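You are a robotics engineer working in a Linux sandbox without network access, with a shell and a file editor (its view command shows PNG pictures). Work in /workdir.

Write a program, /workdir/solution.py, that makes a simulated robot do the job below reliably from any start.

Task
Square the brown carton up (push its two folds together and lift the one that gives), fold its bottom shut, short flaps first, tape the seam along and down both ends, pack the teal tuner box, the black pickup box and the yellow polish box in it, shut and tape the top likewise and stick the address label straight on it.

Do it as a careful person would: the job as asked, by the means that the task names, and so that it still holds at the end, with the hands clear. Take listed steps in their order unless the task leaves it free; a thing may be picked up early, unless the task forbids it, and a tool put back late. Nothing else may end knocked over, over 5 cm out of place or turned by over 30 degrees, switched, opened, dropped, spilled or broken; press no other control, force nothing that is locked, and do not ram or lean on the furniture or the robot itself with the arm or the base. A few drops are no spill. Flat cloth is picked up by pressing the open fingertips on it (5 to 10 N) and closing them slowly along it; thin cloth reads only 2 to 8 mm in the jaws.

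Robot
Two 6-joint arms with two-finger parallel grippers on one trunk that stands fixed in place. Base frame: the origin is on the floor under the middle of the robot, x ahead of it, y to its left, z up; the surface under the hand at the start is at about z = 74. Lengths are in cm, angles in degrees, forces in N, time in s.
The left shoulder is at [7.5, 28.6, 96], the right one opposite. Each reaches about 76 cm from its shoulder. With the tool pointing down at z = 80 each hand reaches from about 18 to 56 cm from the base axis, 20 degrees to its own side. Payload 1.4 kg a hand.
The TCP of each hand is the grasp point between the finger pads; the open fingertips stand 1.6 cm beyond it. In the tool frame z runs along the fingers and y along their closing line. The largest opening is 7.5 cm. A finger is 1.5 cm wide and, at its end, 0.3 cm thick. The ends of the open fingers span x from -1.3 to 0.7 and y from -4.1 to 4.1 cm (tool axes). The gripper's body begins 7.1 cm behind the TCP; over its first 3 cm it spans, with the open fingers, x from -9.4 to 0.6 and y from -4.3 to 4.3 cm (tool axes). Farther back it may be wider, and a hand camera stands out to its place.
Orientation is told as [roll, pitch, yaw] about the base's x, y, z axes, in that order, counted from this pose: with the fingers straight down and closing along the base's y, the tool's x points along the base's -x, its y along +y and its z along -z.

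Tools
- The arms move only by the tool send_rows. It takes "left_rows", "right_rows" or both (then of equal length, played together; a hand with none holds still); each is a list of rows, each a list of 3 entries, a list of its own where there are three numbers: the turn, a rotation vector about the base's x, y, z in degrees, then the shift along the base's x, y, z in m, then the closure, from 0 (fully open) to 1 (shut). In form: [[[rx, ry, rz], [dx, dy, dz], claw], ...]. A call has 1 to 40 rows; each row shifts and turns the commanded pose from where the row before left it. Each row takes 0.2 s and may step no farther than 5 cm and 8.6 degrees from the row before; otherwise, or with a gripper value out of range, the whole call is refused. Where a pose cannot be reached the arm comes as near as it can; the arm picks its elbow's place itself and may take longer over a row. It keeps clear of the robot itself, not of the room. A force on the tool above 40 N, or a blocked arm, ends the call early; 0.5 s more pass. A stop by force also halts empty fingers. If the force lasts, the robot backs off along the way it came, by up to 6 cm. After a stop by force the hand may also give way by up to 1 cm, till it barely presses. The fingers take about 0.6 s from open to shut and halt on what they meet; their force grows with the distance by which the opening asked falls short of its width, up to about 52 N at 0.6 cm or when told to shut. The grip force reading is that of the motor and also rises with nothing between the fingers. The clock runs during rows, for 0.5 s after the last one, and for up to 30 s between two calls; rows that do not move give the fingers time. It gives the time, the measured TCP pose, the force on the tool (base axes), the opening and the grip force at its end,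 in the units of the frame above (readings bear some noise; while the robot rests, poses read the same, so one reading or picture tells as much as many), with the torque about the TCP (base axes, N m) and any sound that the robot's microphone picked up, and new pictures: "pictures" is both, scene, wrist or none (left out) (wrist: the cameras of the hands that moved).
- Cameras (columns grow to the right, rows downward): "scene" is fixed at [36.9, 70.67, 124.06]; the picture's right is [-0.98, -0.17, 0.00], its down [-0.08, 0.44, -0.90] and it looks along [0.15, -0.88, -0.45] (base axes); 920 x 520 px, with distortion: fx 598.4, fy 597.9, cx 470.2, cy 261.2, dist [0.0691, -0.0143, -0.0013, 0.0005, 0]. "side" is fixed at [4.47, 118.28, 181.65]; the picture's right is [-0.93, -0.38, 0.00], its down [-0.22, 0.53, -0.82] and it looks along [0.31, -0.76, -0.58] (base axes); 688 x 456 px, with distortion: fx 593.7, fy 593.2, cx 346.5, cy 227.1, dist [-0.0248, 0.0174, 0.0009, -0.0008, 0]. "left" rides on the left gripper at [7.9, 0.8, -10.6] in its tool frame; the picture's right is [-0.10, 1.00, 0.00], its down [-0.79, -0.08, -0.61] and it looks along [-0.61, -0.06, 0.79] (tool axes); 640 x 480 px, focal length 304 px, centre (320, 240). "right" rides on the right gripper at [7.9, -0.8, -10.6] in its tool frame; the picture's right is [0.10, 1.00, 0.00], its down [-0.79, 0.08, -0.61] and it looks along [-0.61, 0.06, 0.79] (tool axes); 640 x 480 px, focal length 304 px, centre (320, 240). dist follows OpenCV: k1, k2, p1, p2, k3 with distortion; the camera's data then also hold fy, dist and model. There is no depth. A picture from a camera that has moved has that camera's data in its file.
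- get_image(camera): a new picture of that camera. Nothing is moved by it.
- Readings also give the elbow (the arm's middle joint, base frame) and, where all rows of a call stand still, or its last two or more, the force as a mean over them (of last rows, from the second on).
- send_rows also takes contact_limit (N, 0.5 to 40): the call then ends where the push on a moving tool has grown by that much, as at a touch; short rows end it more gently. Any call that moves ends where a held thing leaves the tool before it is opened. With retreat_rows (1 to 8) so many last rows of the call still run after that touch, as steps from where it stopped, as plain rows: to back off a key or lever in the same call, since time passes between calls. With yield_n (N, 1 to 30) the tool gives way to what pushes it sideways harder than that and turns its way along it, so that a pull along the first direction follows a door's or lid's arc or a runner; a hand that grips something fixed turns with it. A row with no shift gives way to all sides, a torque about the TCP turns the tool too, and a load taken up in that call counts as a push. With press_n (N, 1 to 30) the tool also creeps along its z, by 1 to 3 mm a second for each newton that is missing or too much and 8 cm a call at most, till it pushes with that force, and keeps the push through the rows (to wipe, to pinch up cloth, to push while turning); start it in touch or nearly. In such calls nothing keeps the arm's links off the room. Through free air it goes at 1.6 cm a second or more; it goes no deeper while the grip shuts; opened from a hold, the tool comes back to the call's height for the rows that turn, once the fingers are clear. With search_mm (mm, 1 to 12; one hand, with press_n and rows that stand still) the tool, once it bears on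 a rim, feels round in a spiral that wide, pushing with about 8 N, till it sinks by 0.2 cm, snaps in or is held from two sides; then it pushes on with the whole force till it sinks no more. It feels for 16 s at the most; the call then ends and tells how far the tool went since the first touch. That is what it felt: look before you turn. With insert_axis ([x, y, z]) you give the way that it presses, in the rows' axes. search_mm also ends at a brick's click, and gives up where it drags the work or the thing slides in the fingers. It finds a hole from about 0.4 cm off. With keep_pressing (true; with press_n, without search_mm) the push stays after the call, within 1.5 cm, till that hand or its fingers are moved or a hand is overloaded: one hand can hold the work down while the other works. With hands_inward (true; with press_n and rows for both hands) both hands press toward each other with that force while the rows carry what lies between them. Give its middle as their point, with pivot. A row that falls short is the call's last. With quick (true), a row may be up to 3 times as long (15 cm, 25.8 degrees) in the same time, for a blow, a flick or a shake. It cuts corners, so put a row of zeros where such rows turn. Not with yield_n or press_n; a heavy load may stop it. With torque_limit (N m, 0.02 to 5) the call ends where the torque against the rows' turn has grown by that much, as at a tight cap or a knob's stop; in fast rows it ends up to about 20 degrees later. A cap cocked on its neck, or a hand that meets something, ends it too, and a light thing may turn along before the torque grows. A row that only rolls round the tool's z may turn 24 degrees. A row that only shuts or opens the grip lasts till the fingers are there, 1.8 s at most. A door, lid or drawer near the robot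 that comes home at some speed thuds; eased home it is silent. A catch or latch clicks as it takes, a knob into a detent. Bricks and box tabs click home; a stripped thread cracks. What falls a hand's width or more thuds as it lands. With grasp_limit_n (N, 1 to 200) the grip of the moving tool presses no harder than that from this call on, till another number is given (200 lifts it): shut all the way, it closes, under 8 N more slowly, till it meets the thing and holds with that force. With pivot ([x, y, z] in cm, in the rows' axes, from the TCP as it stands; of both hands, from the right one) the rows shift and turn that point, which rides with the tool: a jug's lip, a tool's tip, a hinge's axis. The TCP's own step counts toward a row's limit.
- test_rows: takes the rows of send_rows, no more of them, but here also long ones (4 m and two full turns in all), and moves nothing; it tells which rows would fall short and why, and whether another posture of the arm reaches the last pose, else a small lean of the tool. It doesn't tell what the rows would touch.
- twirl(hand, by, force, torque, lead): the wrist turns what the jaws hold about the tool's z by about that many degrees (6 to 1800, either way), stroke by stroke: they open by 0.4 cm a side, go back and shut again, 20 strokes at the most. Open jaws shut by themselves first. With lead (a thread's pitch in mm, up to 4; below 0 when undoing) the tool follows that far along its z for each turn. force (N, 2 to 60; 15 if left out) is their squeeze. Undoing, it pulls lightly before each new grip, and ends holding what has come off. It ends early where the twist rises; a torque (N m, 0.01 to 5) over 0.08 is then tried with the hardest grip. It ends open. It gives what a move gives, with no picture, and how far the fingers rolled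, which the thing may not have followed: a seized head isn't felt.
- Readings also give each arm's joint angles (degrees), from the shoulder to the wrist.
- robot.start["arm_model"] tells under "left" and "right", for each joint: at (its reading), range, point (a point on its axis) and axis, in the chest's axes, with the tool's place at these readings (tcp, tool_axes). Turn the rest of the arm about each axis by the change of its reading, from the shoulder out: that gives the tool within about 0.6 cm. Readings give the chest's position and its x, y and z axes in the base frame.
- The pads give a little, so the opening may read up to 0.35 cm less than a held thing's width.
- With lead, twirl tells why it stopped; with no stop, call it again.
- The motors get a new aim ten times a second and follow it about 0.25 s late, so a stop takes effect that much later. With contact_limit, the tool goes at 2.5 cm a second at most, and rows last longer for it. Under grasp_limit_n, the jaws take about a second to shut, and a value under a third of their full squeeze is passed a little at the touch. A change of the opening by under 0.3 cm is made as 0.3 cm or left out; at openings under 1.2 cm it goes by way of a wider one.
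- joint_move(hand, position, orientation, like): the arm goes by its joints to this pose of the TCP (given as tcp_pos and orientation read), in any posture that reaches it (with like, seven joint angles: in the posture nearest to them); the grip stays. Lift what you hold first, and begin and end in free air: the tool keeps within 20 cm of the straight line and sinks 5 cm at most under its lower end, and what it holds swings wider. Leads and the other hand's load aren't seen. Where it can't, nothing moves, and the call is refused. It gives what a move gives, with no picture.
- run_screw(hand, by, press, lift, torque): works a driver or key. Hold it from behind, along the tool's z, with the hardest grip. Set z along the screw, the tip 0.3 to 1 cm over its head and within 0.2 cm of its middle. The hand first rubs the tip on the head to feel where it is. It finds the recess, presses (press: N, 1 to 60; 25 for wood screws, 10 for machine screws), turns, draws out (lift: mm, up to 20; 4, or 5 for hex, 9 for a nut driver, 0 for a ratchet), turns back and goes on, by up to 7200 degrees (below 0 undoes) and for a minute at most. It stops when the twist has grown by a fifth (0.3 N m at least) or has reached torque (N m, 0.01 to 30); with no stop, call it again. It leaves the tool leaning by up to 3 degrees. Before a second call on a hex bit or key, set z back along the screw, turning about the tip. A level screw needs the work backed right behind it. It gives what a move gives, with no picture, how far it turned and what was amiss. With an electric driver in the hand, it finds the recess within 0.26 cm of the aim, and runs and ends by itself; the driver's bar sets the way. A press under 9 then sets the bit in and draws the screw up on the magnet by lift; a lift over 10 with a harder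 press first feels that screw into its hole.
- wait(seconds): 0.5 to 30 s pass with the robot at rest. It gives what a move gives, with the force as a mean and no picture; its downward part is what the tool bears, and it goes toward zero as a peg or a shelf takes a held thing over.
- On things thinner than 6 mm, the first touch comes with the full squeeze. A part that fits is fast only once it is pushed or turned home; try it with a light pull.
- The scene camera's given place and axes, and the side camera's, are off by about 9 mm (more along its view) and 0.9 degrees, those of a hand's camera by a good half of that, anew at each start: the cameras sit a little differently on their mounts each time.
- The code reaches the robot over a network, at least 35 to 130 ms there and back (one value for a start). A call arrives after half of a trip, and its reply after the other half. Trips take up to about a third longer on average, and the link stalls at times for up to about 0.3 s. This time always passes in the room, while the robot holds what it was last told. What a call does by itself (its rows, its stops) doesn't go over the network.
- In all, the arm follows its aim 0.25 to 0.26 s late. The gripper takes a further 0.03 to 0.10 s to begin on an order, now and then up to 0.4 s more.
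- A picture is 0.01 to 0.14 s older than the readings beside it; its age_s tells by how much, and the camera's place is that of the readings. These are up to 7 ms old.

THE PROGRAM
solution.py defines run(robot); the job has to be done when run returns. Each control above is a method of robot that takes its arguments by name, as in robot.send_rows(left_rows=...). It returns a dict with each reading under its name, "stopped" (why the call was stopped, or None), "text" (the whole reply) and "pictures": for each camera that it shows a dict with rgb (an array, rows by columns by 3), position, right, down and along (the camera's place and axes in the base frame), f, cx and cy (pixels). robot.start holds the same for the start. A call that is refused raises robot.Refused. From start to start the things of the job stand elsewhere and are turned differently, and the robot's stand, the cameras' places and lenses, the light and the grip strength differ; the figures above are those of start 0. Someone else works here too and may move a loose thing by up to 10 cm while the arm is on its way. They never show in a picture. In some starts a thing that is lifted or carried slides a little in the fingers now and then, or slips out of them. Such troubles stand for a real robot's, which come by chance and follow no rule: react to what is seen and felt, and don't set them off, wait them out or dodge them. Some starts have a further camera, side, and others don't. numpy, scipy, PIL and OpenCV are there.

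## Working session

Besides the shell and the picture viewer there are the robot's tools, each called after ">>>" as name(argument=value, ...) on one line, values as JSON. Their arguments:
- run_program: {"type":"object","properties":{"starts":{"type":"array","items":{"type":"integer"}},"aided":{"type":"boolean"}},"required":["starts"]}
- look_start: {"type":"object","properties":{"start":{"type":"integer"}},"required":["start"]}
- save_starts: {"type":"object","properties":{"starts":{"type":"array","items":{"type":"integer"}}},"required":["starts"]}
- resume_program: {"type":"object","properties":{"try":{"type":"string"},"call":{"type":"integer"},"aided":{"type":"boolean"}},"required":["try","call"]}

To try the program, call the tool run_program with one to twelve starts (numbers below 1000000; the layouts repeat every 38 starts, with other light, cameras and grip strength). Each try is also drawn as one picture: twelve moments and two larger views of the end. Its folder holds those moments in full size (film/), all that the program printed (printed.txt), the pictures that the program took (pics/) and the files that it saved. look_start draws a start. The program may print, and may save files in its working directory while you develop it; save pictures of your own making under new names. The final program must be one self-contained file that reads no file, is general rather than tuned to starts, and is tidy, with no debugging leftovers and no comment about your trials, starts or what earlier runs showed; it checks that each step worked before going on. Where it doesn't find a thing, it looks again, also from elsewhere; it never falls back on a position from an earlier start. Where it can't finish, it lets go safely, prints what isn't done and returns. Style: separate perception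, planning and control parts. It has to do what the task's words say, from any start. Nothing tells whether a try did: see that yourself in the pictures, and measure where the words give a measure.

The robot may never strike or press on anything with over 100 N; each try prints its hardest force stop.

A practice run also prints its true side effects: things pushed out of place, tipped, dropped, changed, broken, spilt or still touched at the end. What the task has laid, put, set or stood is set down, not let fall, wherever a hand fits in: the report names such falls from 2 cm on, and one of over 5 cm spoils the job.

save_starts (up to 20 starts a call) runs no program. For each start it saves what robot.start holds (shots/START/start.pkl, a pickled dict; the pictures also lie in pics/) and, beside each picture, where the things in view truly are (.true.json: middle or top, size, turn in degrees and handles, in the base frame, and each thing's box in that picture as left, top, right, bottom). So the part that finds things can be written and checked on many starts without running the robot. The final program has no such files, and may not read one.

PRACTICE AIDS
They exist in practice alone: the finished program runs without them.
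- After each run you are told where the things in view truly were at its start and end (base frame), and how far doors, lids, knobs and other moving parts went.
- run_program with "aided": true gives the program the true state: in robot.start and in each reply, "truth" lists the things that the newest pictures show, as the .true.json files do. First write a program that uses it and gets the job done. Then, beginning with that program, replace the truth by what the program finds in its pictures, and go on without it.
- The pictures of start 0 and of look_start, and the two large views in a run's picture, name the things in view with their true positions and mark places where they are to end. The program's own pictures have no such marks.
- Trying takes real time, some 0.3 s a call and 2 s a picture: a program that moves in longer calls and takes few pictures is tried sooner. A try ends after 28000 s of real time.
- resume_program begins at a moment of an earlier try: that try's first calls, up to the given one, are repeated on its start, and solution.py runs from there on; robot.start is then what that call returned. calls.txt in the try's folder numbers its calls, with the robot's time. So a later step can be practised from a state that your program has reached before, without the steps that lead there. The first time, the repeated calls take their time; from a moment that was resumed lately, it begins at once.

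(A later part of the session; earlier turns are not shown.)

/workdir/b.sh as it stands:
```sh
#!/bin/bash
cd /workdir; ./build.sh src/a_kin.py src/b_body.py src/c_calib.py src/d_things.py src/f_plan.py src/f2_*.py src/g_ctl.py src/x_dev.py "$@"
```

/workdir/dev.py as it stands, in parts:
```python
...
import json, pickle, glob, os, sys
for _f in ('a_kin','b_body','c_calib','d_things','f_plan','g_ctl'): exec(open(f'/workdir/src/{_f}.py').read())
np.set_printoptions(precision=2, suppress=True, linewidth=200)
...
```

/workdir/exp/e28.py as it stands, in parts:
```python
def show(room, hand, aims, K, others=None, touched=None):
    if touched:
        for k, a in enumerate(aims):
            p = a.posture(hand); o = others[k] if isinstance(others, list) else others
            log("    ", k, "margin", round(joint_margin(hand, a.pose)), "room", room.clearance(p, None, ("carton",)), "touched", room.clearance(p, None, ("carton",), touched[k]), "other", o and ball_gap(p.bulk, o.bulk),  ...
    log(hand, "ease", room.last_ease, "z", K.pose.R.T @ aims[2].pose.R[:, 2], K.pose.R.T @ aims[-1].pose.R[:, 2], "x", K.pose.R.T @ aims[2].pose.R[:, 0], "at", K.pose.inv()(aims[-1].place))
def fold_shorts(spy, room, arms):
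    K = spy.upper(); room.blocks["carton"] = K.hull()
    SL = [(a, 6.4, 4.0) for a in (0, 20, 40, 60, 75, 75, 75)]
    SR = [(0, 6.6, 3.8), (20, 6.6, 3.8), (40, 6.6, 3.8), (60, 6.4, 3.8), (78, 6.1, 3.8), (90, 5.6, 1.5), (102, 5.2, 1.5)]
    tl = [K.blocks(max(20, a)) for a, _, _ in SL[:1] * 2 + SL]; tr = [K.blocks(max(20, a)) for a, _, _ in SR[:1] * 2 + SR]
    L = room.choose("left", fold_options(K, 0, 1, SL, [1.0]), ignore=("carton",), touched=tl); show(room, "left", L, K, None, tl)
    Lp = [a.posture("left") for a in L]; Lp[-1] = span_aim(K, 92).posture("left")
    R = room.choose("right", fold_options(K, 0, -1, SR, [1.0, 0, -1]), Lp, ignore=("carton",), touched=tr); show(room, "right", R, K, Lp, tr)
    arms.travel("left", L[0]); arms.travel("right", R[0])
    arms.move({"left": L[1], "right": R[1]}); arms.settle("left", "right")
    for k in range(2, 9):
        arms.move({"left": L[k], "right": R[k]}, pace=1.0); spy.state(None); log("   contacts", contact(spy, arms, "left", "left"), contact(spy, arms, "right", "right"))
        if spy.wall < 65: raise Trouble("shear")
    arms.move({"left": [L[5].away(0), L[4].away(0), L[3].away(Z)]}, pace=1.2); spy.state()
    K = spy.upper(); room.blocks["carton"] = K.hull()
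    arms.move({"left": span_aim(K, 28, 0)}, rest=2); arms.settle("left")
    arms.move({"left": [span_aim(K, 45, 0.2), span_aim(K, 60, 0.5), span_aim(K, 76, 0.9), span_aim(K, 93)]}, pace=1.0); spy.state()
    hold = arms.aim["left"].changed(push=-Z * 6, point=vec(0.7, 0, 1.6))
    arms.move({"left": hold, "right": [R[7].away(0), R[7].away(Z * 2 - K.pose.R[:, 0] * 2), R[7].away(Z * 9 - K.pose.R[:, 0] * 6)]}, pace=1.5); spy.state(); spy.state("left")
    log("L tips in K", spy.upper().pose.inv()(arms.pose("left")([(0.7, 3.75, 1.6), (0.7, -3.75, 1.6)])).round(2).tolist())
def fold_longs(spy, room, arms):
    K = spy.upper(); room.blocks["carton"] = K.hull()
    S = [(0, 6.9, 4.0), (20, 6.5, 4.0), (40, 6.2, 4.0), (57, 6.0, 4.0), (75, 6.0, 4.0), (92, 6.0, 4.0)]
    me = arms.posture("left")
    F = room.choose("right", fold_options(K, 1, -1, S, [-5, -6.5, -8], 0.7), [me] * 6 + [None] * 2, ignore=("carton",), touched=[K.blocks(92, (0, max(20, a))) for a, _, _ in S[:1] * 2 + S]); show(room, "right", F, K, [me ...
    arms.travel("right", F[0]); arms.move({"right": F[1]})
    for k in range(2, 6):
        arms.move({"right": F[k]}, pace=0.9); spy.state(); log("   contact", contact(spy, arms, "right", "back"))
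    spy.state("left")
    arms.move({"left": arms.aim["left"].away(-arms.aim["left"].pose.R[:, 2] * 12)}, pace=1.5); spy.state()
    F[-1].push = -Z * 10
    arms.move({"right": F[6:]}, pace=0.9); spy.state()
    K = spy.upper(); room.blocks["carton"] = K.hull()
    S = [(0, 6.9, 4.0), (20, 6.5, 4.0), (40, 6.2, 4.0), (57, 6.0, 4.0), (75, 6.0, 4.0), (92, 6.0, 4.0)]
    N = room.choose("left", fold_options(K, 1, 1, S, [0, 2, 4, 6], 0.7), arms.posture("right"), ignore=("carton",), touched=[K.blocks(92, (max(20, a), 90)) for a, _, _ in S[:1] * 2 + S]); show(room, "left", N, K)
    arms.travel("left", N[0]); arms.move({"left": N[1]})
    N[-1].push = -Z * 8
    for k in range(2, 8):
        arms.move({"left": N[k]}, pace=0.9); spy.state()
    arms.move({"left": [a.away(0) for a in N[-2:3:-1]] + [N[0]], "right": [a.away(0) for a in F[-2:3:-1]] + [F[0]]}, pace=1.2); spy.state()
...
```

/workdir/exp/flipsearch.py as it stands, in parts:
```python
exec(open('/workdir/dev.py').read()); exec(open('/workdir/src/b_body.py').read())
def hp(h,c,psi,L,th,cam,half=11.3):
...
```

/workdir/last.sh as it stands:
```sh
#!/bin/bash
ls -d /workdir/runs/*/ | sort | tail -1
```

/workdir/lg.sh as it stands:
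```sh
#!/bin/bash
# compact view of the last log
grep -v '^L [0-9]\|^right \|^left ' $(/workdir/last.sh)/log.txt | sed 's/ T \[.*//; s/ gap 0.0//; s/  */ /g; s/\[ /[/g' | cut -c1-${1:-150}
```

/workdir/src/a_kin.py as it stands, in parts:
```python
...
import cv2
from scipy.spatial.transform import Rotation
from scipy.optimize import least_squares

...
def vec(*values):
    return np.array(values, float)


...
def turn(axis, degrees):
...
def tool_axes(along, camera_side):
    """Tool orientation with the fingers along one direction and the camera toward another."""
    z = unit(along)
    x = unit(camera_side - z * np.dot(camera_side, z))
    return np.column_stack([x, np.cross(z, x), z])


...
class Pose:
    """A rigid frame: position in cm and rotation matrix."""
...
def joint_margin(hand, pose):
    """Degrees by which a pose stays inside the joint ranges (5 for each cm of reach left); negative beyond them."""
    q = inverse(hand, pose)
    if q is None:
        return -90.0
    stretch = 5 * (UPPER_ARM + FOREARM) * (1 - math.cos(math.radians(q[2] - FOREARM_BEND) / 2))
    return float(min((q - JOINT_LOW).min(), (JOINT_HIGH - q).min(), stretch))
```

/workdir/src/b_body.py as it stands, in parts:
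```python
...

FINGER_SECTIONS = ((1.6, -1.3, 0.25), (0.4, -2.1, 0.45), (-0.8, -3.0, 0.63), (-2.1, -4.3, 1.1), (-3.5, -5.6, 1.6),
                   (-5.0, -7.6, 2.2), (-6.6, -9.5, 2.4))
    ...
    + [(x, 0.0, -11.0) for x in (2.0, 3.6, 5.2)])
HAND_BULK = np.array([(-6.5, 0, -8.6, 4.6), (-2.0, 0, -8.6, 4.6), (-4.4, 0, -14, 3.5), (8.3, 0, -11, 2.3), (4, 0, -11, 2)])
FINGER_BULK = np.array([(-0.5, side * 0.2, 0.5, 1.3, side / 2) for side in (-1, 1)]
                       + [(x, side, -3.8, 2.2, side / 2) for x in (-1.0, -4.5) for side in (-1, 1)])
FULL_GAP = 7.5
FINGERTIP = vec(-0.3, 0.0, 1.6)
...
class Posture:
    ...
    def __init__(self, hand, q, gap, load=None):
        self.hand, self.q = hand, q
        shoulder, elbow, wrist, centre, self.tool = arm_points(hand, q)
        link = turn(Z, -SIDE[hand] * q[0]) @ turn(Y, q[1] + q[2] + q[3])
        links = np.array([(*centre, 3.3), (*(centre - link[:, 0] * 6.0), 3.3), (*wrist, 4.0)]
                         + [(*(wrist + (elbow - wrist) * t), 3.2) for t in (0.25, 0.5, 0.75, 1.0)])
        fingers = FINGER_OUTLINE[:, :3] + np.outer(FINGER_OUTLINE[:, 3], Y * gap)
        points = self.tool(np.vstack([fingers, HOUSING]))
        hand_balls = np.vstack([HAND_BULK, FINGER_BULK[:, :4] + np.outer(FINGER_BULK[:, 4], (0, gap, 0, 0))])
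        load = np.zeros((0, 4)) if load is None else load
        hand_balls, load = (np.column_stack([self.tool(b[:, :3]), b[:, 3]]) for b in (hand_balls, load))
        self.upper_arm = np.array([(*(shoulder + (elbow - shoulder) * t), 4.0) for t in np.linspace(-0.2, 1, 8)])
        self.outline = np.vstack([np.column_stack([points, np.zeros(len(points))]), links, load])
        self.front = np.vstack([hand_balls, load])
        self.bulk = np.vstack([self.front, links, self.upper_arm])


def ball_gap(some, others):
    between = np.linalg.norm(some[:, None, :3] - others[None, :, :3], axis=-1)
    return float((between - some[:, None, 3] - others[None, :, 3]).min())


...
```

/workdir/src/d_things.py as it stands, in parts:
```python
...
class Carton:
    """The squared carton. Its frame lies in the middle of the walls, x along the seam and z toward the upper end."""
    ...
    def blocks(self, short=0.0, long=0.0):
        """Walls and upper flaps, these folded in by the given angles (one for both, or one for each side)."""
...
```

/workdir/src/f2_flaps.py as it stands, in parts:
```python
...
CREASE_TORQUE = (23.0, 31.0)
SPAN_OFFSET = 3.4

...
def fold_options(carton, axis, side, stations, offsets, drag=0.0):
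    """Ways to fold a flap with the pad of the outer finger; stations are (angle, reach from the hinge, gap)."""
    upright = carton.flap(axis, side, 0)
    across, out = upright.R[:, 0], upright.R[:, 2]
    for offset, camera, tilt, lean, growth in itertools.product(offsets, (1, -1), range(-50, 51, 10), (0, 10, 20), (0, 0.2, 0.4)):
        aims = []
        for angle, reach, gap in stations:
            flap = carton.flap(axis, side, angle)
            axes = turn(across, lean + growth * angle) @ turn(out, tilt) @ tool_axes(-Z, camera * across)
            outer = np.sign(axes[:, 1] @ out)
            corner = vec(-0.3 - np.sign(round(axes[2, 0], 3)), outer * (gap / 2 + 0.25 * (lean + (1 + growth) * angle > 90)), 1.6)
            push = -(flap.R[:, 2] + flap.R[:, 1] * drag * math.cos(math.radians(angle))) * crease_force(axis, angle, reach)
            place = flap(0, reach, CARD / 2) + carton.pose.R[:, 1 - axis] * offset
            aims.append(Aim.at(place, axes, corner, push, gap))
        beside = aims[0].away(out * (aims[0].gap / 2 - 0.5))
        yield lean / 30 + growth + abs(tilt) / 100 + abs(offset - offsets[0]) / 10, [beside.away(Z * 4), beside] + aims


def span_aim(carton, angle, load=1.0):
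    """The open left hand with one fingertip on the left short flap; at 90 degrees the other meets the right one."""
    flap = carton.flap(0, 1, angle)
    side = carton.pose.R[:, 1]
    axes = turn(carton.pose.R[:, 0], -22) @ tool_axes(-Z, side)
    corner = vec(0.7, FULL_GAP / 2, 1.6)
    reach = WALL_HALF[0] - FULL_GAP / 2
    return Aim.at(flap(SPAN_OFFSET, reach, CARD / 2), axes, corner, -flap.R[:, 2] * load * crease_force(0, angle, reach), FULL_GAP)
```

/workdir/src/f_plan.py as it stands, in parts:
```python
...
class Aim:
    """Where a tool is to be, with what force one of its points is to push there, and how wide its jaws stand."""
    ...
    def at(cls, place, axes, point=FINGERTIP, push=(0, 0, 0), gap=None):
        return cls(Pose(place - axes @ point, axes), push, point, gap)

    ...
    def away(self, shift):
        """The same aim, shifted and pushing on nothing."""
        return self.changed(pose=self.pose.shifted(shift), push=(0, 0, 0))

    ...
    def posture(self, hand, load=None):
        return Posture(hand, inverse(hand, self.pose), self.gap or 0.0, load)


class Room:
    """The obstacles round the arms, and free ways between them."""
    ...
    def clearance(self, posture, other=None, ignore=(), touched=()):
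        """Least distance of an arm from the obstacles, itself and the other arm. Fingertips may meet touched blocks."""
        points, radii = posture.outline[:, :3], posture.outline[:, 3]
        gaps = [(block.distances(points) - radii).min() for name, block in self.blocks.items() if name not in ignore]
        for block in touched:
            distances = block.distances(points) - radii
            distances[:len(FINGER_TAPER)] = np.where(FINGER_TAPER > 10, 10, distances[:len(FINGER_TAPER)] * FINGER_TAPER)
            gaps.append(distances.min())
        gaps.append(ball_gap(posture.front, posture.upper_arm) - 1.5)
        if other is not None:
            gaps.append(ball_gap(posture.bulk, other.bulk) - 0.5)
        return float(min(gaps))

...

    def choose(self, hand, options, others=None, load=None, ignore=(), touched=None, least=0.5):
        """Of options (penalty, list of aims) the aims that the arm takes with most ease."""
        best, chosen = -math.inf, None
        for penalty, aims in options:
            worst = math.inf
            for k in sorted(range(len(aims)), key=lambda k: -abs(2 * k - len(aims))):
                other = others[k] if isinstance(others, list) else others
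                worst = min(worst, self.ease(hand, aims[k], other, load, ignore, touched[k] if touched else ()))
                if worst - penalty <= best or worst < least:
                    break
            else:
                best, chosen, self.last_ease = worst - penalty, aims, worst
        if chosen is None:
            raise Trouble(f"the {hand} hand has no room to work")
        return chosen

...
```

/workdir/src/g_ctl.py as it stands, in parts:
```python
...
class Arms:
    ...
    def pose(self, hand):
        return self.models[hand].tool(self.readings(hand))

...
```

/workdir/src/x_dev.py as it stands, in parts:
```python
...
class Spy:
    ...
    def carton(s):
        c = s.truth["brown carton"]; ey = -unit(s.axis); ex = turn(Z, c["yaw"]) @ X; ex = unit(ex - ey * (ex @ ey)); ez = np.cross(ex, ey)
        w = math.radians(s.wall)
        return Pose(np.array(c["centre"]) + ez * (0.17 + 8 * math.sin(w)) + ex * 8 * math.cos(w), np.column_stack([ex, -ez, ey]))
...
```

>>> resume_program(try="runs/037_start35", call=76, aided=true)

```text
start 35: the program ran to its end; ended at 150 s after 56 calls; force stops 0; side effects: post carton back bottom is still touched; post carton right bottom is still touched; post carton front bottom is still touched; picture: runs/049_start35/film.png
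truly, at the start (base frame, cm): brown carton middle [46.5, 5.5, 74.2], turned -90.0 degrees; teal tuner box middle [42.6, -37.8, 76.0], turned 83.0 degrees; brown carton inside top [42.0, 5.5, 82.3], turned -90.0 degrees; black pickup box middle [34.5, -32.0, 75.7], turned -90.0 degrees; yellow polish box middle [48.4, -27.3, 75.7], turned 3.0 degrees; address label middle [63.5, -33.0, 81.5], turned -90.0 degrees; brown carton front bottom flap middle [37.4, 5.5, 74.2], turned to 0.0 degrees (shut 90.0, open 0.0); brown carton left bottom flap middle [37.8, 8.5, 74.8], turned to 0.0 degrees (shut 90.0, open 0.0); brown carton back bottom flap middle [37.4, -10.5, 75.1], turned to 0.0 degrees (shut 90.0, open 0.0); brown carton left wall middle [46.5, 8.5, 74.8], turned to 2.0 degrees (shut 90.0, open 0.0); brown carton back wall middle [46.5, -10.5, 75.1], turned to 178.0 degrees (shut 90.0, open 0.0); brown carton back top flap middle [55.6, -10.5, 75.1], turned to 0.0 degrees (shut 90.0, open 0.0); brown carton left top flap middle [55.2, 8.5, 74.8], turned to 0.0 degrees (shut 90.0, open 0.0); brown carton front top flap middle [55.6, 5.5, 74.2], turned to 0.0 degrees (shut 90.0, open 0.0); red tape gun middle [48.9, 27.2, 76.9], turned 5.0 degrees; label feeder middle [66.1, -33.0, 77.7], turned -90.0 degrees
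truly, at the end (base frame, cm): brown carton middle [37.8, 10.6, 89.4], turned -156.0 degrees; teal tuner box middle [42.6, -37.8, 76.0], turned 83.0 degrees; brown carton inside top [41.6, 3.1, 93.2], turned -156.0 degrees; black pickup box middle [34.5, -32.0, 75.7], turned -90.0 degrees; yellow polish box middle [48.5, -28.6, 75.7], turned -1.0 degrees; address label middle [63.5, -33.0, 81.5], turned -90.0 degrees; brown carton front bottom flap middle [38.9, 10.5, 98.5], turned to -1.0 degrees (shut 90.0, open 0.0); brown carton back bottom flap middle [46.2, -5.0, 97.1], turned to -11.0 degrees (shut 90.0, open 0.0); brown carton right bottom flap middle [34.8, 0.0, 96.9], turned to 50.6 degrees (shut 90.0, open 0.0); brown carton back wall middle [44.7, -4.2, 88.2], turned to 88.3 degrees (shut 90.0, open 0.0); brown carton left bottom flap middle [49.3, 6.2, 94.9], turned to 54.8 degrees (shut 90.0, open 0.0); brown carton right wall middle [31.1, -1.3, 90.0], turned to 91.7 degrees (shut 90.0, open 0.0); brown carton left wall middle [51.4, 7.7, 87.6], turned to 91.7 degrees (shut 90.0, open 0.0); brown carton front top flap middle [36.6, 10.9, 80.3], turned to -1.1 degrees (shut 90.0, open 0.0); brown carton back top flap middle [43.5, -3.9, 79.2], turned to 1.3 degrees (shut 90.0, open 0.0); brown carton right top flap middle [30.0, -1.1, 81.4], turned to -0.0 degrees (shut 90.0, open 0.0)
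truly, parts that move: brown carton front bottom flap turns from 90 (shut) to 0 (open) degrees: 0 at the start, -1.3 to 4.5 on the way, -1 at the end; brown carton left bottom flap turns from 90 (shut) to 0 (open) degrees: 0 at the start, 0 to 94 on the way, 54.8 at the end; brown carton back bottom flap turns from 90 (shut) to 0 (open) degrees: 0 at the start, -25 to 8.2 on the way, -11 at the end; brown carton left wall turns from 90 (shut) to 0 (open) degrees: 2 at the start, 2 to 92.3 on the way, 91.7 at the end; brown carton back wall turns from 90 (shut) to 0 (open) degrees: 178 at the start, 87.7 to 178 on the way, 88.3 at the end; brown carton back top flap turns from 90 (shut) to 0 (open) degrees: 0 at the start, -8 to 6.3 on the way, 1.3 at the end; brown carton left top flap turns from 90 (shut) to 0 (open) degrees: 0 at the start, 0 to 1.2 on the way, 1.2 at the end; brown carton front top flap turns from 90 (shut) to 0 (open) degrees: 0 at the start, -1.1 to 6 on the way, -1.1 at the end
```

```bash
cd /workdir; ./lg.sh 150 | grep -v margin | sed 's/ tip//; s/ carton//' | head -90
```

```text
 [37.2, 7.0, 87.1] -140.0 90 wall 86.0 B [0.0, 0.1, 0.2, 0.0]
#4 t94 l [50.21 7.42 103.22] [-13. -39. -42.] F [0. 0. 2.] gap 4.01 
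#5 t99 r [33.58 -6.69 103.05] [20. -0. -50.] F [-2. -0. -2.] gap 3.79 
#6 t100 l [50.09 7.47 99.15] [-13. -39. -42.] F [5. -1. 2.] gap 4.01 
#6 t100 r [33.58 -6.51 99.16] [20. -0. -50.] F [1. 1. 2.] gap 3.79 
#7 t101 l [50.33 7.48 99.48] [-13. -40. -42.] F [-5. 1. -2.] gap 4.01 
#7 t101 r [33.6 -6.6 99.07] [20. -0. -50.] F [1. 1. 3.] gap 3.79 
#8 t101 l [50.22 7.7 99.11] [-13. -39. -41.] F [0. 0. -0.] gap 4.01 
#9 t102 l [49.1 6.84 99. ] [-13. -39. -42.] F [4. -0. 1.] gap 4.01 
#9 t102 r [34.72 -5.75 99.05] [20. -0. -50.] F [-4. -2. -1.] gap 3.79 
 [37.6, 7.3, 87.1] -140.0 90 wall 85.9 B [0.0, 1.0, 0.2, 0.0]
 contacts [1.2 6.2 -0.3] [1. 6.6 0.7]
#10 t104 l [47.61 5.44 98.75] [-13. -40. -42.] F [1. 4. 0.] gap 4.03 
#10 t104 r [36.04 -4.7 98.89] [27. -0. -50.] F [-0. -2. 3.] gap 3.82 
 [37.6, 7.2, 87.2] -140.0 90 wall 86.7 B [16.0, 17.0, 0.2, 0.0]
 contacts [1.1 6.3 -0.6] [-1.3 8.9 -1.9]
#11 t105 l [46.18 4.24 97.7 ] [-12. -39. -42.] F [5. 2. 4.] gap 4.03 
#11 t105 r [37.32 -3.73 97.53] [34. -1. -50.] F [1. -0. 3.] gap 3.82 
 [37.8, 7.1, 87.1] -140.0 90 wall 86.7 B [36.2, 37.6, 0.2, 0.0]
 contacts [1. 6.5 -0.5] [0.5 9.3 -0.7]
#12 t106 l [45.09 3.19 96.12] [-12. -39. -42.] F [5. 1. 4.] gap 4.01 
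#12 t106 r [38.48 -2.84 96.07] [42. -0. -50.] F [1. -2. 5.] gap 3.79 
 [37.8, 7.1, 87.1] -140.0 90 wall 87.5 B [57.1, 61.5, -0.3, -0.6]
 contacts [1. 6.7 -0.4] [0.8 5. 0.5]
#13 t107 l [45.02 2.89 94.78] [-11. -40. -43.] F [6. 1. 4.] gap 4.03 
#13 t107 r [39.44 -2.32 95.58] [52. -2. -50.] F [-6. -5. 12.] gap 3.84 
 [37.8, 7.2, 87.1] -140.0 90 wall 89.0 B [70.5, 70.7, -0.3, -0.2]
 contacts [1. 6.8 -0.2] [-1. 5.5 0.2]
#14 t108 l [45.01 2.8 94.8 ] [-11. -40. -43.] F [4. -0. 3.] gap 4.01 
#14 t108 r [39.61 -2.47 95.16] [62. -3. -50.] F [-8. -2. 17.] gap 1.54 
 [38.0, 7.2, 87.1] -140.0 90 wall 89.4 B [71.0, 67.9, -0.3, -0.5]
 contacts [1. 7. -0.2] [-0.8 6.3 0. ]
#15 t110 l [45.42 2.77 95.02] [-10. -41. -43.] F [-0. 0. 2.] gap 4.01 stopped in row 2 (right hand): the held thing left the tool; the commanded p
#15 t110 r [39.99 -2.26 97.12] [74. -6. -50.] F [0. -1. 4.] gap 1.34 stopped in row 2 (right hand): the held thing left the tool; the commanded po
 ['stopped in row 2 (right hand): the held thing left the tool; the commanded pose is now the measured one']
 [38.3, 7.1, 87.1] -140.0 90 wall 89.8 B [69.7, 57.9, -0.3, -1.3]
 contacts [1. 7. -0.1] [-0.9 7.6 0.4]
#16 t112 l [46.97 5.34 99.7 ] [-14. -38. -41.] F [-4. 2. -2.] gap 4.01 
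 [38.1, 7.1, 87.1] -139.0 90 wall 89.6 B [37.9, 58.6, -0.3, -1.2]
#18 t113 l [44.25 5.37 98.78] [-1. -21. -49.] F [-4. 2. -2.] gap 7.49 
#19 t114 l [44.59 5.48 98.55] [-0. -21. -49.] F [4. -2. 2.] gap 7.49 
#20 t115 l [44.91 5.52 98.84] [-0. -22. -49.] F [-6. 2. -3.] gap 7.49 
#21 t118 l [42.2 2.72 92.27] [1. -23. -49.] F [2. 1. 6.] gap 7.49 
 [38.0, 6.8, 87.1] -139.0 90 wall 89.7 B [88.8, 66.4, -0.3, -1.0]
#23 t121 l [42.1 2.87 91.83] [1. -22. -48.] F [1. -1. 5.] gap 7.46 
#23 t121 r [33.2 -7. 100.25] [53. 1. -50.] F [0. 2. -3.] gap 1.56 
 [37.9, 6.9, 87.1] -139.0 90 wall 89.7 B [92.7, 74.5, -0.3, -1.4]
 [37.9, 6.9, 87.1] -139.0 90 wall 89.7 B [92.7, 74.5, -0.3, -1.4]
Ls in K [[4.31, 3.35, 4.4], [-3.19, 3.24, 4.31]]
#26 t127 r [42.55 -10.71 103.1 ] [26. -45. 18.] F [-3. 0. -2.] gap 3.96 
#27 t128 r [42.64 -10.63 99.15] [26. -45. 18.] F [-0. 0. 2.] gap 3.96 
#28 t129 r [41.88 -9.75 99.13] [25. -45. 19.] F [5. -0. 1.] gap 3.96 
 [37.9, 6.9, 87.1] -139.0 90 wall 89.7 B [92.6, 73.9, -0.3, 0.9]
 contact [-8.6 5.6 0.5]
#30 t130 r [40.75 -8.37 98.18] [34. -42. 12.] F [2. -4. 3.] gap 3.98 
 [37.2, 7.7, 87.1] -140.0 90 wall 90.4 B [93.7, 70.7, -0.3, 8.2]
 contact [-8.4 4.5 0.4]
#32 t131 r [39.33 -7.3 96.59] [43. -36. 6.] F [1. -2. 2.] gap 3.98 
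 [36.9, 9.3, 87.1] -149.0 90 wall 92.3 B [94.0, 41.1, -0.3, 2.9]
 contact [-6.4 6.2 -1.9]
#34 t132 r [39.06 -6.49 95.94] [50. -34. 2.] F [-2. -6. 10.] gap 4.06 
 [36.8, 10.3, 87.1] -151.0 90 wall 92.3 B [93.7, 43.3, -0.3, -0.7]
 contact [-6.2 5.6 -1.9]
 [36.8, 10.3, 87.1] -151.0 90 wall 92.3 B [93.7, 43.3, -0.3, -0.8]
#37 t134 l [40.44 4.7 97.21] [0. -21. -49.] F [1. -1. 1.] gap 7.49 stopped in row 5 (right hand): the held thing left the tool; the commanded pose
 ['stopped in row 5 (right hand): the held thing left the tool; the commanded pose is now the measured one']
 [36.4, 10.9, 87.1] -147.0 90 wall 89.4 B [55.2, 44.0, -0.3, -1.5]
#39 t136 r [39.77 -5.51 94. ] [64. -28. -6.] F [-1. -2. 12.] gap 4.03 
 [36.5, 12.2, 87.6] -146.0 92 wall 86.9 B [55.0, 54.6, -0.3, -22.6]
#41 t140 l [36.95 12.46 104.27] [-20. -10. 38.] F [3. -1. 2.] gap 3.98 
#42 t141 l [37.06 12.37 100.33] [-20. -10. 38.] F [4. -2. 2.] gap 3.98 
#43 t142 l [37.9 11.13 100.3 ] [-20. -10. 38.] F [-2. 1. -3.] gap 3.98 
 [36.6, 12.1, 87.6] -146.0 92 wall 86.7 B [55.0, 56.6, -1.3, -23.3]
#45 t143 l [38.83 9.2 99.41] [-20. -9. 37.] F [-4. 3. -1.] gap 4.01 
 [36.6, 11.5, 87.7] -146.0 92 wall 88.2 B [55.1, 61.3, 1.8, -23.3]
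#47 t144 l [38.92 8.8 97.69] [-17. -9. 37.] F [-6. 6. 2.] gap 4.03 
 [36.5, 11.0, 87.4] -146.0 91 wall 89.5 B [55.1, 62.2, 3.7, -24.0]
#49 t145 l [38.92 8.73 95.9 ] [-14. -9. 36.] F [-8. 8. 3.] gap 4.03 
 [36.5, 10.8, 87.1] -146.0 90 wall 90.1 B [55.1, 62.6, 4.5, -25.0]
#51 t147 l [38.98 8.58 94.11] [-12. -9. 36.] F [-4. 6. 6.] gap 4.03 
 [36.7, 10.6, 87.1] -147.0 90 wall 90.1 B [55.0, 63.8, 4.5, -24.9]
#53 t148 l [39.05 8.54 92.61] [-12. -9. 36.] F [-2. 6. 18.] gap 4.03 
 [36.8, 10.5, 87.1] -147.0 90 wall 90.0 B [54.9, 64.6, 1.3, -24.8]
#55 t150 l [39.98 8.47 96.69] [-17. -11. 37.] F [1. 0. 1.] gap 4.01 stopped in row 6 (right hand): the held thing left the tool; the commanded pos
#55 t150 r [39.71 -6.57 96.88] [49. -37. 3.] F [-0. -1. -0.] gap 3.98 stopped in row 6 (right hand): the held thing left the tool; the commanded p
 ['stopped in row 6 (right hand): the held thing left the tool; the commanded pose is now the measured one']
 [37.8, 10.6, 89.4] -156.0 94 wall 91.7 B [54.8, 50.6, -1.0, -11.0]
```

```bash
cd /workdir; python3 - <<'E'
s=open('src/b_body.py').read()
a=s.index("FINGER_SECTIONS ="); b=s.index("HAND_BULK =")
s=s[:a]+'''FINGER_PROFILE = vec((-6.6, -5.0, -3.5, -2.1, -0.8, 0.4, 1.6), (-9.5, -7.6, -5.6, -4.3, -3.0, -2.1, -1.3),
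                     (2.4, 2.2, 1.6, 1.1, 0.63, 0.45, 0.25))
FINGER_SECTIONS = [(z, *(np.interp(z, FINGER_PROFILE[0], row) for row in FINGER_PROFILE[1:])) for z in np.linspace(1.6, -6.6, 12)]
FINGER_OUTLINE = np.array([(x, side * depth, z, side / 2) for z, low, thick in FINGER_SECTIONS
                           for x in np.linspace(low, 0.7, int(2.6 - low / 4)) for depth in (0.0, thick) for side in (-1, 1)])
HOUSING = np.array(
    [(x, y, z) for x in np.linspace(-9.4, 0.6, 9) for y in np.linspace(-4.3, 4.3, 8) for z in (-7.1, -8.6, -10.1)
     if abs(y) > 4 or abs(x + 4.4) > 4]
    + [(-4.4 + 3 * math.cos(a), 3 * math.sin(a), z) for a in np.arange(8) * math.pi / 4 for z in (-12.5, -15, -17.5, -20)]
    + [(x, y, z) for x, z in ((9.6, -11.0), (8.3, -9.5), (8.3, -12.6), (6.8, -11.0)) for y in (-1.8, -0.6, 0.6, 1.8)]
    + [(x, 0.0, -11.0) for x in (1.8, 3.0, 4.2, 5.4)])
'''+s[b:]
a=s.index("FINGER_BULK ="); b=s.index("FULL_GAP =")
s=s[:a]+s[b:]
s=s.replace('''        hand_balls = np.vstack([HAND_BULK, FINGER_BULK[:, :4] + np.outer(FINGER_BULK[:, 4], (0, gap, 0, 0))])
''','').replace("for b in (hand_balls, load))","for b in (HAND_BULK, load))")
s=s.replace("self.front = np.vstack([hand_balls, load])","self.front = np.vstack([np.column_stack([points[:len(fingers)], np.full(len(fingers), 0.1)]), hand_balls, load])")
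s=s.replace("between = np.linalg.norm(some[:, None, :3] - others[None, :, :3], axis=-1)\n    return float((between - some","return float((cdist(some[:, :3], others[:, :3]) - some")
open('src/b_body.py','w').write(s)
s=open('src/a_kin.py').read()
s=s.replace("from scipy.spatial.transform import Rotation\n","from scipy.spatial.distance import cdist\nfrom scipy.spatial.transform import Rotation\n"); open('src/a_kin.py','w').write(s)
s=open('src/f_plan.py').read()
s=s.replace("ball_gap(posture.bulk, other.bulk) - 0.5","ball_gap(posture.bulk, other.bulk)").replace("least=0.5","least=0.8"); open('src/f_plan.py','w').write(s)
s=open('src/f2_flaps.py').read()
s=s.replace("range(-50, 51, 10), (0, 10, 20), (0, 0.2, 0.4))","range(-50, 51, 10), (0, 12, 24, 36), (0, 0.15, 0.3))").replace("lean / 30 + growth","lean / 60 + growth / 2").replace("abs(tilt) / 100","abs(tilt) / 150")
open('src/f2_flaps.py','w').write(s)
s=open('exp/e28.py').read()
s=s.replace("SL, [1.0])","SL, [2.5])").replace("SR, [1.0, 0, -1])","SR, [2.5, 1.5, 3.5])").replace("(90, 5.6, 1.5), (102, 5.2, 1.5)","(90, 5.3, 1.5), (102, 4.6, 1.5)")
s=s.replace('''    S = [(0, 6.9, 4.0), (20, 6.5, 4.0), (40, 6.2, 4.0), (57, 6.0, 4.0), (75, 6.0, 4.0), (92, 6.0, 4.0)]
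    me =''','''    S = [(0, 6.9, 3.2), (18, 6.6, 3.2), (35, 6.4, 3.2), (50, 6.3, 3.2), (72, 6.2, 3.2), (92, 6.0, 3.2)]
    me =''').replace("[-5, -6.5, -8]","[0, 1.5, 3, -1.5, -7.5, 7.5]")
s=s.replace(', o and np.unravel_index((np.linalg.norm(p.bulk[:, None, :3] - o.bulk[None, :, :3], axis=-1) - p.bulk[:, None, 3] - o.bulk[None, :, 3]).argmin(), (len(p.bulk), len(o.bulk)))','')
open('exp/e28.py','w').write(s)
E
./b.sh exp/e28.py; python3 mock.py runs/037_start35; grep -v '^#\|^   c' /tmp/mock/log.txt | sed 's/np.int64//g' | cut -c1-200| head -42
```

```text
Traceback (most recent call last):
  File "/workdir/mock.py", line 36, in <module>
    t = time.time(); R = Robot(); G['run'](R); print('mock ok; robot time', round(R.r['t'] - r['t']), 'cpu', round(time.time() - t))
                                  ~~~~~~~~^^^
  File "/workdir/solution.py", line 913, in run
    fold_shorts(spy, room, arms); fold_longs(spy, room, arms)
    ~~~~~~~~~~~^^^^^^^^^^^^^^^^^
  File "/workdir/solution.py", line 875, in fold_shorts
    L = room.choose("left", fold_options(K, 0, 1, SL, [2.5]), ignore=("carton",), touched=tl); show(room, "left", L, K, None, tl)
  File "/workdir/solution.py", line 553, in choose
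    raise Trouble(f"the {hand} hand has no room to work")
<run_path>.Trouble: the left hand has no room to work
```

```bash
cd /workdir; python3 - <<'E'
s=open('src/f2_flaps.py').read()
a=s.index("    for offset, camera, tilt"); b=s.index("            outer =")
s=s[:a]+'''    tilts = [(tilt, fade) for tilt in range(-48, 49, 12) for fade in (0, 0.004)[:1 + (abs(tilt) > 20)]]
    for offset, camera, (tilt, fade), lean, growth in itertools.product(offsets, (1, -1), tilts, (0, 12, 24, 36), (0, 0.15, 0.3)):
        aims = []
        for angle, reach, gap in stations:
            flap = carton.flap(axis, side, angle)
            axes = turn(across, lean + growth * angle) @ turn(out, tilt * (1 - fade * angle)) @ tool_axes(-Z, camera * across)
'''+s[b:]
s=s.replace("beside.away(Z * 4)","beside.away(Z * 3.5)")
open('src/f2_flaps.py','w').write(s)
E
./b.sh exp/e28.py; python3 mock.py runs/037_start35; grep -v '^#\|^   c' /tmp/mock/log.txt | sed 's/np.int64//g' | cut -c1-200| head -42
```

```text
     0 margin 16 room 15.09 touched 7.08 other None
     1 margin 26 room 17.99 touched 2.11 other None
     2 margin 30 room 18.12 touched 3.58 other None
     3 margin 30 room 17.29 touched 2.66 other None
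     4 margin 30 room 16.84 touched 2.73 other None
     5 margin 31 room 16.69 touched 2.24 other None
     6 margin 31 room 16.71 touched 1.97 other None
     7 margin 31 room 16.71 touched 1.97 other None
     8 margin 31 room 16.71 touched 1.97 other None
left ease 2.39 z [-0.17 -0.59 -0.79] [-0.19 -0.43 -0.89] x [-0.12  0.81 -0.57] at [5.03 2.5  6.52]
     0 margin 12 room 15.98 touched 9.03 other 15.62
     1 margin 20 room 15.99 touched 4.7 other 15.62
     2 margin 19 room 15.87 touched 5.27 other 12.89
     3 margin 27 room 15.89 touched 3.69 other 9.78
     4 margin 30 room 15.94 touched 3.56 other 6.23
     5 margin 30 room 16.07 touched 1.74 other 3.62
     6 margin 30 room 15.96 touched 1.3 other 2.48
     7 margin 30 room 13.31 touched 1.3 other 5.24
     8 margin 30 room 11.57 touched 1.3 other 0.85
right ease 1.2 z [ 0.21  0.   -0.98] [ 0.68 -0.   -0.74] x [-0.  1.  0.] at [-6.64  2.5   3.91]
L tips in K [[3.75, 3.78, 4.02], [-3.75, 3.77, 4.02]]Traceback (most recent call last):
  File "/workdir/mock.py", line 36, in <module>
    t = time.time(); R = Robot(); G['run'](R); print('mock ok; robot time', round(R.r['t'] - r['t']), 'cpu', round(time.time() - t))
                                  ~~~~~~~~^^^
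  File "/workdir/solution.py", line 914, in run
    fold_shorts(spy, room, arms); fold_longs(spy, room, arms)
                                  ~~~~~~~~~~^^^^^^^^^^^^^^^^^
  File "/workdir/solution.py", line 895, in fold_longs
    F = room.choose("right", fold_options(K, 1, -1, S, [0, 1.5, 3, -1.5, -7.5, 7.5], 0.7), [me] * 6 + [None] * 2, ignore=("carton",), touched=[K.blocks(92, (0, max(20, a))) for a, _, _ in S[:1] * 2 + S]); show(room, "right", F, K, [me] * 6 + [None] * 2, [K.blocks(92, (0, max(20, a))) for a, _, _ in S[:1] * 2 + S])
  File "/workdir/solution.py", line 553, in choose
    raise Trouble(f"the {hand} hand has no room to work")
<run_path>.Trouble: the right hand has no room to work
```

```bash
cd /workdir; sed -i "s/'f_plan','g_ctl'/'f_plan','f2_flaps','g_ctl'/" dev.py; cat > /tmp/t3.py <<'E'
exec(open('/workdir/dev.py').read())
room=Room()
S = [(0, 6.9, 3.2), (25, 6.5, 3.2), (50, 6.3, 3.2)]
for cx,cz in ((42,87.1),(33,87.1),(44.5,87.1),(33,79.2)):
  K=Carton(Pose((cx,.4,cz),turn(Z,38)))
  for tl,y0 in ((22,3.4),(30,2.6),(15,4.6)):
    a=span_aim(K,92); a=Aim.at(a.place+K.pose.R[:,1]*(y0-3.4),turn(K.pose.R[:,0],22-tl)@a.pose.R,a.point,gap=7.5)
    me=a.posture('left'); out=[]
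    for off in (-8,-6.5,-5,0,2,4,7):
        try:
            F=room.choose('right',((0,[o[0],o[-1]]) for p,o in fold_options(K,1,-1,S,[off])),me,touched=[K.blocks(92,(0,20)),K.blocks(92,(0,50))],least=-1)
            out.append(f"{off}:{room.last_ease:.1f}")
        except Trouble: out.append(f"{off}:-")
    print(cx,cz,tl,y0,'L',round(joint_margin('left',a.pose)),round(room.clearance(me,None,(),K.blocks(92,(0,50))),1),' '.join(out),flush=True)
E
python3 /tmp/t3.py
```

```text
42 87.1 22 3.4 L 39 1.3 -8:1.6 -6.5:1.1 -5:0.7 0:0.1 2:-0.3 4:0.0 7:0.6
42 87.1 30 2.6 L 51 0.5 -8:2.0 -6.5:1.6 -5:1.0 0:1.0 2:0.6 4:0.9 7:1.3
42 87.1 15 4.6 L 29 1.2 -8:1.4 -6.5:0.7 -5:0.6 0:-0.4 2:-0.8 4:-0.3 7:0.3
33 87.1 22 3.4 L 44 1.3 -8:1.6 -6.5:1.1 -5:0.8 0:0.1 2:-0.1 4:0.5 7:0.8
33 87.1 30 2.6 L 55 0.5 -8:2.0 -6.5:1.5 -5:1.0 0:1.0 2:0.9 4:1.0 7:1.5
33 87.1 15 4.6 L 35 1.2 -8:1.4 -6.5:0.7 -5:0.6 0:-0.4 2:-0.5 4:0.3 7:0.6
44.5 87.1 22 3.4 L 36 1.3 -8:1.6 -6.5:1.1 -5:0.7 0:0.1 2:-0.4 4:-0.3 7:0.5
44.5 87.1 30 2.6 L 49 0.5 -8:2.0 -6.5:1.6 -5:1.0 0:1.0 2:0.6 4:0.7 7:1.2
44.5 87.1 15 4.6 L 26 1.2 -8:1.4 -6.5:0.7 -5:0.6 0:-0.4 2:-0.8 4:-0.7 7:0.2
33 79.2 22 3.4 L 60 1.3 -8:1.3 -6.5:1.0 -5:0.8 0:0.1 2:0.1 4:0.6 7:0.9
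33 79.2 30 2.6 L 52 0.5 -8:1.7 -6.5:1.5 -5:1.0 0:1.0 2:1.0 4:1.0 7:1.7
33 79.2 15 4.6 L 52 1.2 -8:1.3 -6.5:0.7 -5:0.6 0:-0.4 2:-0.4 4:0.4 7:0.7
```

```bash
cd /workdir; sed -i 's/SPAN_OFFSET = 3.4/SPAN_OFFSET = 2.4/; s/turn(carton.pose.R\[:, 0\], -22)/turn(carton.pose.R[:, 0], -28)/' src/f2_flaps.py; sed -i 's/\[0, 1.5, 3, -1.5, -7.5, 7.5\]/[-6.5]/' exp/e28.py
./b.sh exp/e28.py; python3 mock.py runs/037_start35; grep -v '^#\|^   c' /tmp/mock/log.txt | sed 's/np.int64//g' | cut -c1-200| tail -14
```

```text
mock ok; robot time 55 cpu 11
     7 margin 30 room 13.31 touched 1.3 other 5.24
     8 margin 30 room 11.57 touched 1.3 other 1.0
right ease 1.35 z [ 0.21  0.   -0.98] [ 0.68 -0.   -0.74] x [-0.  1.  0.] at [-6.64  2.5   3.91]
L tips in K [[3.78, 3.19, 3.77], [-3.72, 3.14, 3.75]]
     0 margin 52 room 17.34 touched 8.15 other 3.85
     1 margin 54 room 17.46 touched 4.94 other 4.14
     2 margin 55 room 17.29 touched 4.46 other 3.08
     3 margin 52 room 16.83 touched 3.41 other 1.57
     4 margin 49 room 15.6 touched 3.76 other 0.8
     5 margin 46 room 14.36 touched 4.01 other 0.6
     6 margin 42 room 12.64 touched 2.77 other None
     7 margin 37 room 11.63 touched 1.01 other None
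right ease 0.98 z [ 0.74  0.27 -0.61] [ 0.74  0.52 -0.42] x [-0.67  0.3  -0.68] at [-6.5  -2.17  5.06]
left ease 3.53 z [-0.   -0.41 -0.91] [-0.   -0.41 -0.91] x [-1.  0.  0.] at [0.   2.17 5.06]
```

>>> resume_program(try="runs/037_start35", call=76, aided=true)

```text
start 35: the program ran to its end; ended at 152 s after 53 calls; force stops 0; side effects: post carton back bottom is still touched; post carton right bottom is still touched; post carton front bottom is still touched; picture: runs/050_start35/film.png
truly, at the start (base frame, cm): brown carton middle [46.5, 5.5, 74.2], turned -90.0 degrees; teal tuner box middle [42.6, -37.8, 76.0], turned 83.0 degrees; brown carton inside top [42.0, 5.5, 82.3], turned -90.0 degrees; black pickup box middle [34.5, -32.0, 75.7], turned -90.0 degrees; yellow polish box middle [48.4, -27.3, 75.7], turned 3.0 degrees; address label middle [63.5, -33.0, 81.5], turned -90.0 degrees; brown carton front bottom flap middle [37.4, 5.5, 74.2], turned to 0.0 degrees (shut 90.0, open 0.0); brown carton left bottom flap middle [37.8, 8.5, 74.8], turned to 0.0 degrees (shut 90.0, open 0.0); brown carton back bottom flap middle [37.4, -10.5, 75.1], turned to 0.0 degrees (shut 90.0, open 0.0); brown carton left wall middle [46.5, 8.5, 74.8], turned to 2.0 degrees (shut 90.0, open 0.0); brown carton back wall middle [46.5, -10.5, 75.1], turned to 178.0 degrees (shut 90.0, open 0.0); brown carton back top flap middle [55.6, -10.5, 75.1], turned to 0.0 degrees (shut 90.0, open 0.0); brown carton left top flap middle [55.2, 8.5, 74.8], turned to 0.0 degrees (shut 90.0, open 0.0); brown carton front top flap middle [55.6, 5.5, 74.2], turned to 0.0 degrees (shut 90.0, open 0.0); red tape gun middle [48.9, 27.2, 76.9], turned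 5.0 degrees; label feeder middle [66.1, -33.0, 77.7], turned -90.0 degrees
truly, at the end (base frame, cm): brown carton middle [34.7, 10.1, 90.0], turned -150.0 degrees; teal tuner box middle [42.6, -37.8, 76.0], turned 83.0 degrees; brown carton inside top [39.6, 3.3, 94.1], turned -150.0 degrees; black pickup box middle [34.5, -32.0, 75.7], turned -90.0 degrees; yellow polish box middle [48.5, -28.6, 75.7], turned -1.0 degrees; address label middle [63.5, -33.0, 81.5], turned -90.0 degrees; brown carton front bottom flap middle [36.5, 10.8, 99.0], turned to -1.1 degrees (shut 90.0, open 0.0); brown carton back bottom flap middle [45.1, -4.1, 98.3], turned to -11.9 degrees (shut 90.0, open 0.0); brown carton right bottom flap middle [33.6, -0.2, 98.0], turned to 58.3 degrees (shut 90.0, open 0.0); brown carton back wall middle [42.9, -4.0, 89.4], turned to 89.6 degrees (shut 90.0, open 0.0); brown carton left bottom flap middle [46.9, 7.4, 95.0], turned to 55.4 degrees (shut 90.0, open 0.0); brown carton right wall middle [29.4, -2.4, 92.0], turned to 90.4 degrees (shut 90.0, open 0.0); brown carton left wall middle [48.3, 8.5, 87.5], turned to 90.4 degrees (shut 90.0, open 0.0); brown carton front top flap middle [32.9, 9.6, 81.1], turned to -1.2 degrees (shut 90.0, open 0.0); brown carton back top flap middle [41.3, -4.9, 80.5], turned to -4.0 degrees (shut 90.0, open 0.0); brown carton right top flap middle [27.6, -3.0, 83.5], turned to 0.1 degrees (shut 90.0, open 0.0)
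truly, parts that move: brown carton front bottom flap turns from 90 (shut) to 0 (open) degrees: 0 at the start, -1.6 to 4.7 on the way, -1.1 at the end; brown carton left bottom flap turns from 90 (shut) to 0 (open) degrees: 0 at the start, 0 to 95.1 on the way, 55.4 at the end; brown carton back bottom flap turns from 90 (shut) to 0 (open) degrees: 0 at the start, -26.3 to 11.1 on the way, -11.9 at the end; brown carton left wall turns from 90 (shut) to 0 (open) degrees: 2 at the start, 2 to 92.3 on the way, 90.4 at the end; brown carton back wall turns from 90 (shut) to 0 (open) degrees: 178 at the start, 87.7 to 178 on the way, 89.6 at the end; brown carton back top flap turns from 90 (shut) to 0 (open) degrees: 0 at the start, -15.5 to 0.5 on the way, -4 at the end; brown carton left top flap turns from 90 (shut) to 0 (open) degrees: 0 at the start, 0 to 1.2 on the way, 1.2 at the end; brown carton front top flap turns from 90 (shut) to 0 (open) degrees: 0 at the start, -2.9 to 8.6 on the way, -1.2 at the end
```

```bash
cd /workdir; ./lg.sh 130 | grep -v margin | sed 's/ tip//; s/ carton//' | tail -n +14| head -90
```

```text
 contacts [2.5 6.4 -0.6] [-1.5 6.4 0.6]
#10 t107 l [45.03 5.35 97.6 ] [-13. -29. -43.] F [6. 2. 6.] gap 4.03 
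#10 t107 r [36.08 -1.45 97.6 ] [23. -1. -50.] F [1. -1. 5.] gap 3.82 
 [37.5, 7.2, 87.1] -140.0 90 wall 85.3 B [37.0, 38.6, -0.6, -0.7]
 contacts [2.5 6.5 -0.4] [-2. 9.4 -1.2]
#11 t108 l [43.94 4.36 95.86] [-13. -27. -44.] F [3. 1. 4.] gap 4.01 
#11 t108 r [37.29 -0.52 96.09] [30. -1. -50.] F [2. -0. 6.] gap 3.79 
 [37.5, 7.2, 87.1] -141.0 90 wall 86.3 B [58.1, 60.2, -1.6, -1.8]
 contacts [2.4 6.6 -0.3] [-1.6 5.7 0.5]
#12 t109 l [43.51 3.87 94.42] [-13. -25. -44.] F [1. 1. 4.] gap 4.01 
#12 t109 r [37.73 -0.12 94.46] [35. -0. -50.] F [3. 2. 4.] gap 3.79 
 [37.5, 7.2, 87.1] -141.0 90 wall 87.3 B [72.7, 78.1, -1.5, -1.5]
 contacts [2.5 6.7 -0.2] [-1.6 5.5 0.3]
#13 t111 l [43.51 3.87 94.38] [-13. -25. -44.] F [2. 1. 3.] gap 4.01 
#13 t111 r [37.11 -0.78 93.23] [41. -0. -51.] F [3. 4. 4.] gap 1.49 
 [37.5, 7.2, 87.1] -141.0 90 wall 87.5 B [72.8, 84.0, -1.5, -1.5]
 contacts [2.6 6.7 -0.2] [-1.4 5.4 0.2]
#14 t112 l [43.45 3.78 94.38] [-13. -25. -45.] F [-0. 1. 4.] gap 4.01 
#14 t112 r [36.24 -1.43 91.96] [43. -0. -51.] F [4. 3. 4.] gap 1.49 
 [37.4, 7.1, 87.1] -141.0 90 wall 87.7 B [72.8, 97.0, -1.5, -1.5]
 contacts [2.5 6.7 -0.2] [-3.4 4.4 0. ]
#15 t114 l [46.55 6.46 99.84] [-14. -32. -42.] F [5. -2. 2.] gap 4.01 
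 [37.4, 7.1, 87.2] -141.0 90 wall 87.6 B [38.4, 97.4, -1.5, -1.5]
#17 t115 l [44.55 4.31 98.94] [0. -28. -51.] F [5. -3. 2.] gap 7.49 
#18 t118 l [41.29 1.86 92.15] [-0. -28. -51.] F [0. -1. 4.] gap 7.49 
 [37.3, 7.1, 87.1] -141.0 90 wall 87.6 B [91.4, 98.0, -1.5, -1.5]
#20 t120 l [41.32 1.88 91.93] [0. -28. -51.] F [-2. 3. 3.] gap 7.49 
#20 t120 r [31.77 -4.7 101.48] [39. 0. -50.] F [0. -0. -2.] gap 1.54 
 [37.3, 7.1, 87.1] -141.0 90 wall 87.6 B [93.1, 92.9, -1.5, -1.5]
 [37.3, 7.1, 87.1] -141.0 90 wall 87.6 B [93.1, 92.9, -1.5, -1.5]
Ls in K [[3.93, 2.47, 4.38], [-3.57, 2.45, 4.35]]
#23 t125 r [42.88 -9.52 103.72] [29. -33. 23.] F [-4. -1. -2.] gap 3.24 
#24 t126 r [42.84 -9.4 100.23] [29. -33. 23.] F [4. 1. 1.] gap 3.24 
#25 t127 r [42.36 -8.75 100.28] [28. -33. 23.] F [4. -2. 2.] gap 3.24 
 [37.3, 7.1, 87.1] -141.0 90 wall 87.6 B [93.1, 92.9, -1.5, 2.0]
 contact [-4.6 9.4 -2. ]
#27 t128 r [41.25 -7.31 99.67] [33. -31. 20.] F [6. -3. 4.] gap 3.24 
 [36.8, 7.7, 87.1] -141.0 90 wall 88.0 B [94.5, 94.3, -1.4, 11.1]
 contact [-4.5 9.3 -1.5]
#29 t129 r [40.58 -6.34 98.55] [38. -30. 17.] F [5. -4. 5.] gap 3.24 
 [36.2, 8.6, 87.1] -146.0 90 wall 92.2 B [94.9, 94.6, -1.4, 9.6]
 contact [-6.3 7.1 -1.9]
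#31 t131 r [39.95 -5.64 97.25] [42. -28. 14.] F [3. -4. 5.] gap 3.19 
 [35.9, 9.9, 87.1] -150.0 90 wall 92.3 B [95.0, 95.0, -1.4, 5.3]
 contact [-6.1 5.7 -1.9]
 [35.9, 9.9, 87.1] -150.0 90 wall 92.3 B [95.0, 95.0, -1.4, 5.3]
#34 t133 l [37.79 6.24 102.65] [0. -28. -51.] F [-1. -1. -3.] gap 7.49 
 [35.2, 10.8, 87.1] -148.0 90 wall 89.9 B [55.7, 56.8, -1.4, 1.4]
#36 t135 r [38.92 -4.36 93.76] [56. -21. 9.] F [-4. -1. 11.] gap 3.24 
 [34.1, 13.0, 87.5] -145.0 92 wall 86.6 B [55.3, 63.0, -0.9, -24.6]
#38 t142 l [33.62 12.63 103.57] [-24. -0. 35.] F [-2. 1. -2.] gap 4.01 
#39 t143 l [33.83 12.5 100.11] [-24. -0. 35.] F [2. -1. 2.] gap 4.01 
#40 t144 l [34.66 11.34 100.04] [-24. -0. 35.] F [-1. 2. -0.] gap 4.01 
 [34.1, 13.1, 87.5] -145.0 92 wall 86.5 B [55.3, 63.1, -0.9, -25.0]
#42 t145 l [35.43 9.7 99.06] [-23. 1. 35.] F [-5. 4. 0.] gap 4.03 
 [33.7, 12.5, 87.6] -146.0 92 wall 89.2 B [55.4, 63.1, 3.2, -24.6]
#44 t147 l [35.35 9.47 97.09] [-19. 1. 35.] F [-8. 7. 3.] gap 4.03 
 [33.7, 12.1, 87.1] -146.0 90 wall 90.2 B [55.5, 62.9, 4.7, -26.3]
#46 t148 l [35.29 9.38 95.41] [-17. 0. 34.] F [-3. 7. 6.] gap 4.06 
 [33.8, 12.0, 87.1] -146.0 90 wall 90.2 B [55.5, 62.9, 4.7, -26.3]
#48 t149 l [35.13 9.25 93.56] [-14. 1. 34.] F [-4. 8. 8.] gap 4.06 
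 [33.8, 11.9, 87.1] -146.0 90 wall 90.3 B [55.5, 62.8, 4.6, -26.1]
#50 t150 l [35.2 9.22 92.25] [-14. 0. 34.] F [-3. 10. 26.] gap 4.08 
 [34.0, 11.8, 87.1] -146.0 90 wall 90.2 B [55.5, 62.8, 1.2, -26.0]
#52 t152 l [36.73 8.3 97.33] [-23. -0. 35.] F [0. 1. -1.] gap 4.01 stopped in row 6 (right hand): the held thing left the tool
#52 t152 r [40.01 -5.95 98.38] [40. -28. 16.] F [1. -1. -0.] gap 3.17 stopped in row 6 (right hand): the held thing left the t
 ['stopped in row 6 (right hand): the held thing left the tool; the commanded pose is now the measured one']
 [34.7, 10.1, 90.1] -150.0 92 wall 90.4 B [55.4, 58.3, -1.1, -11.9]
```

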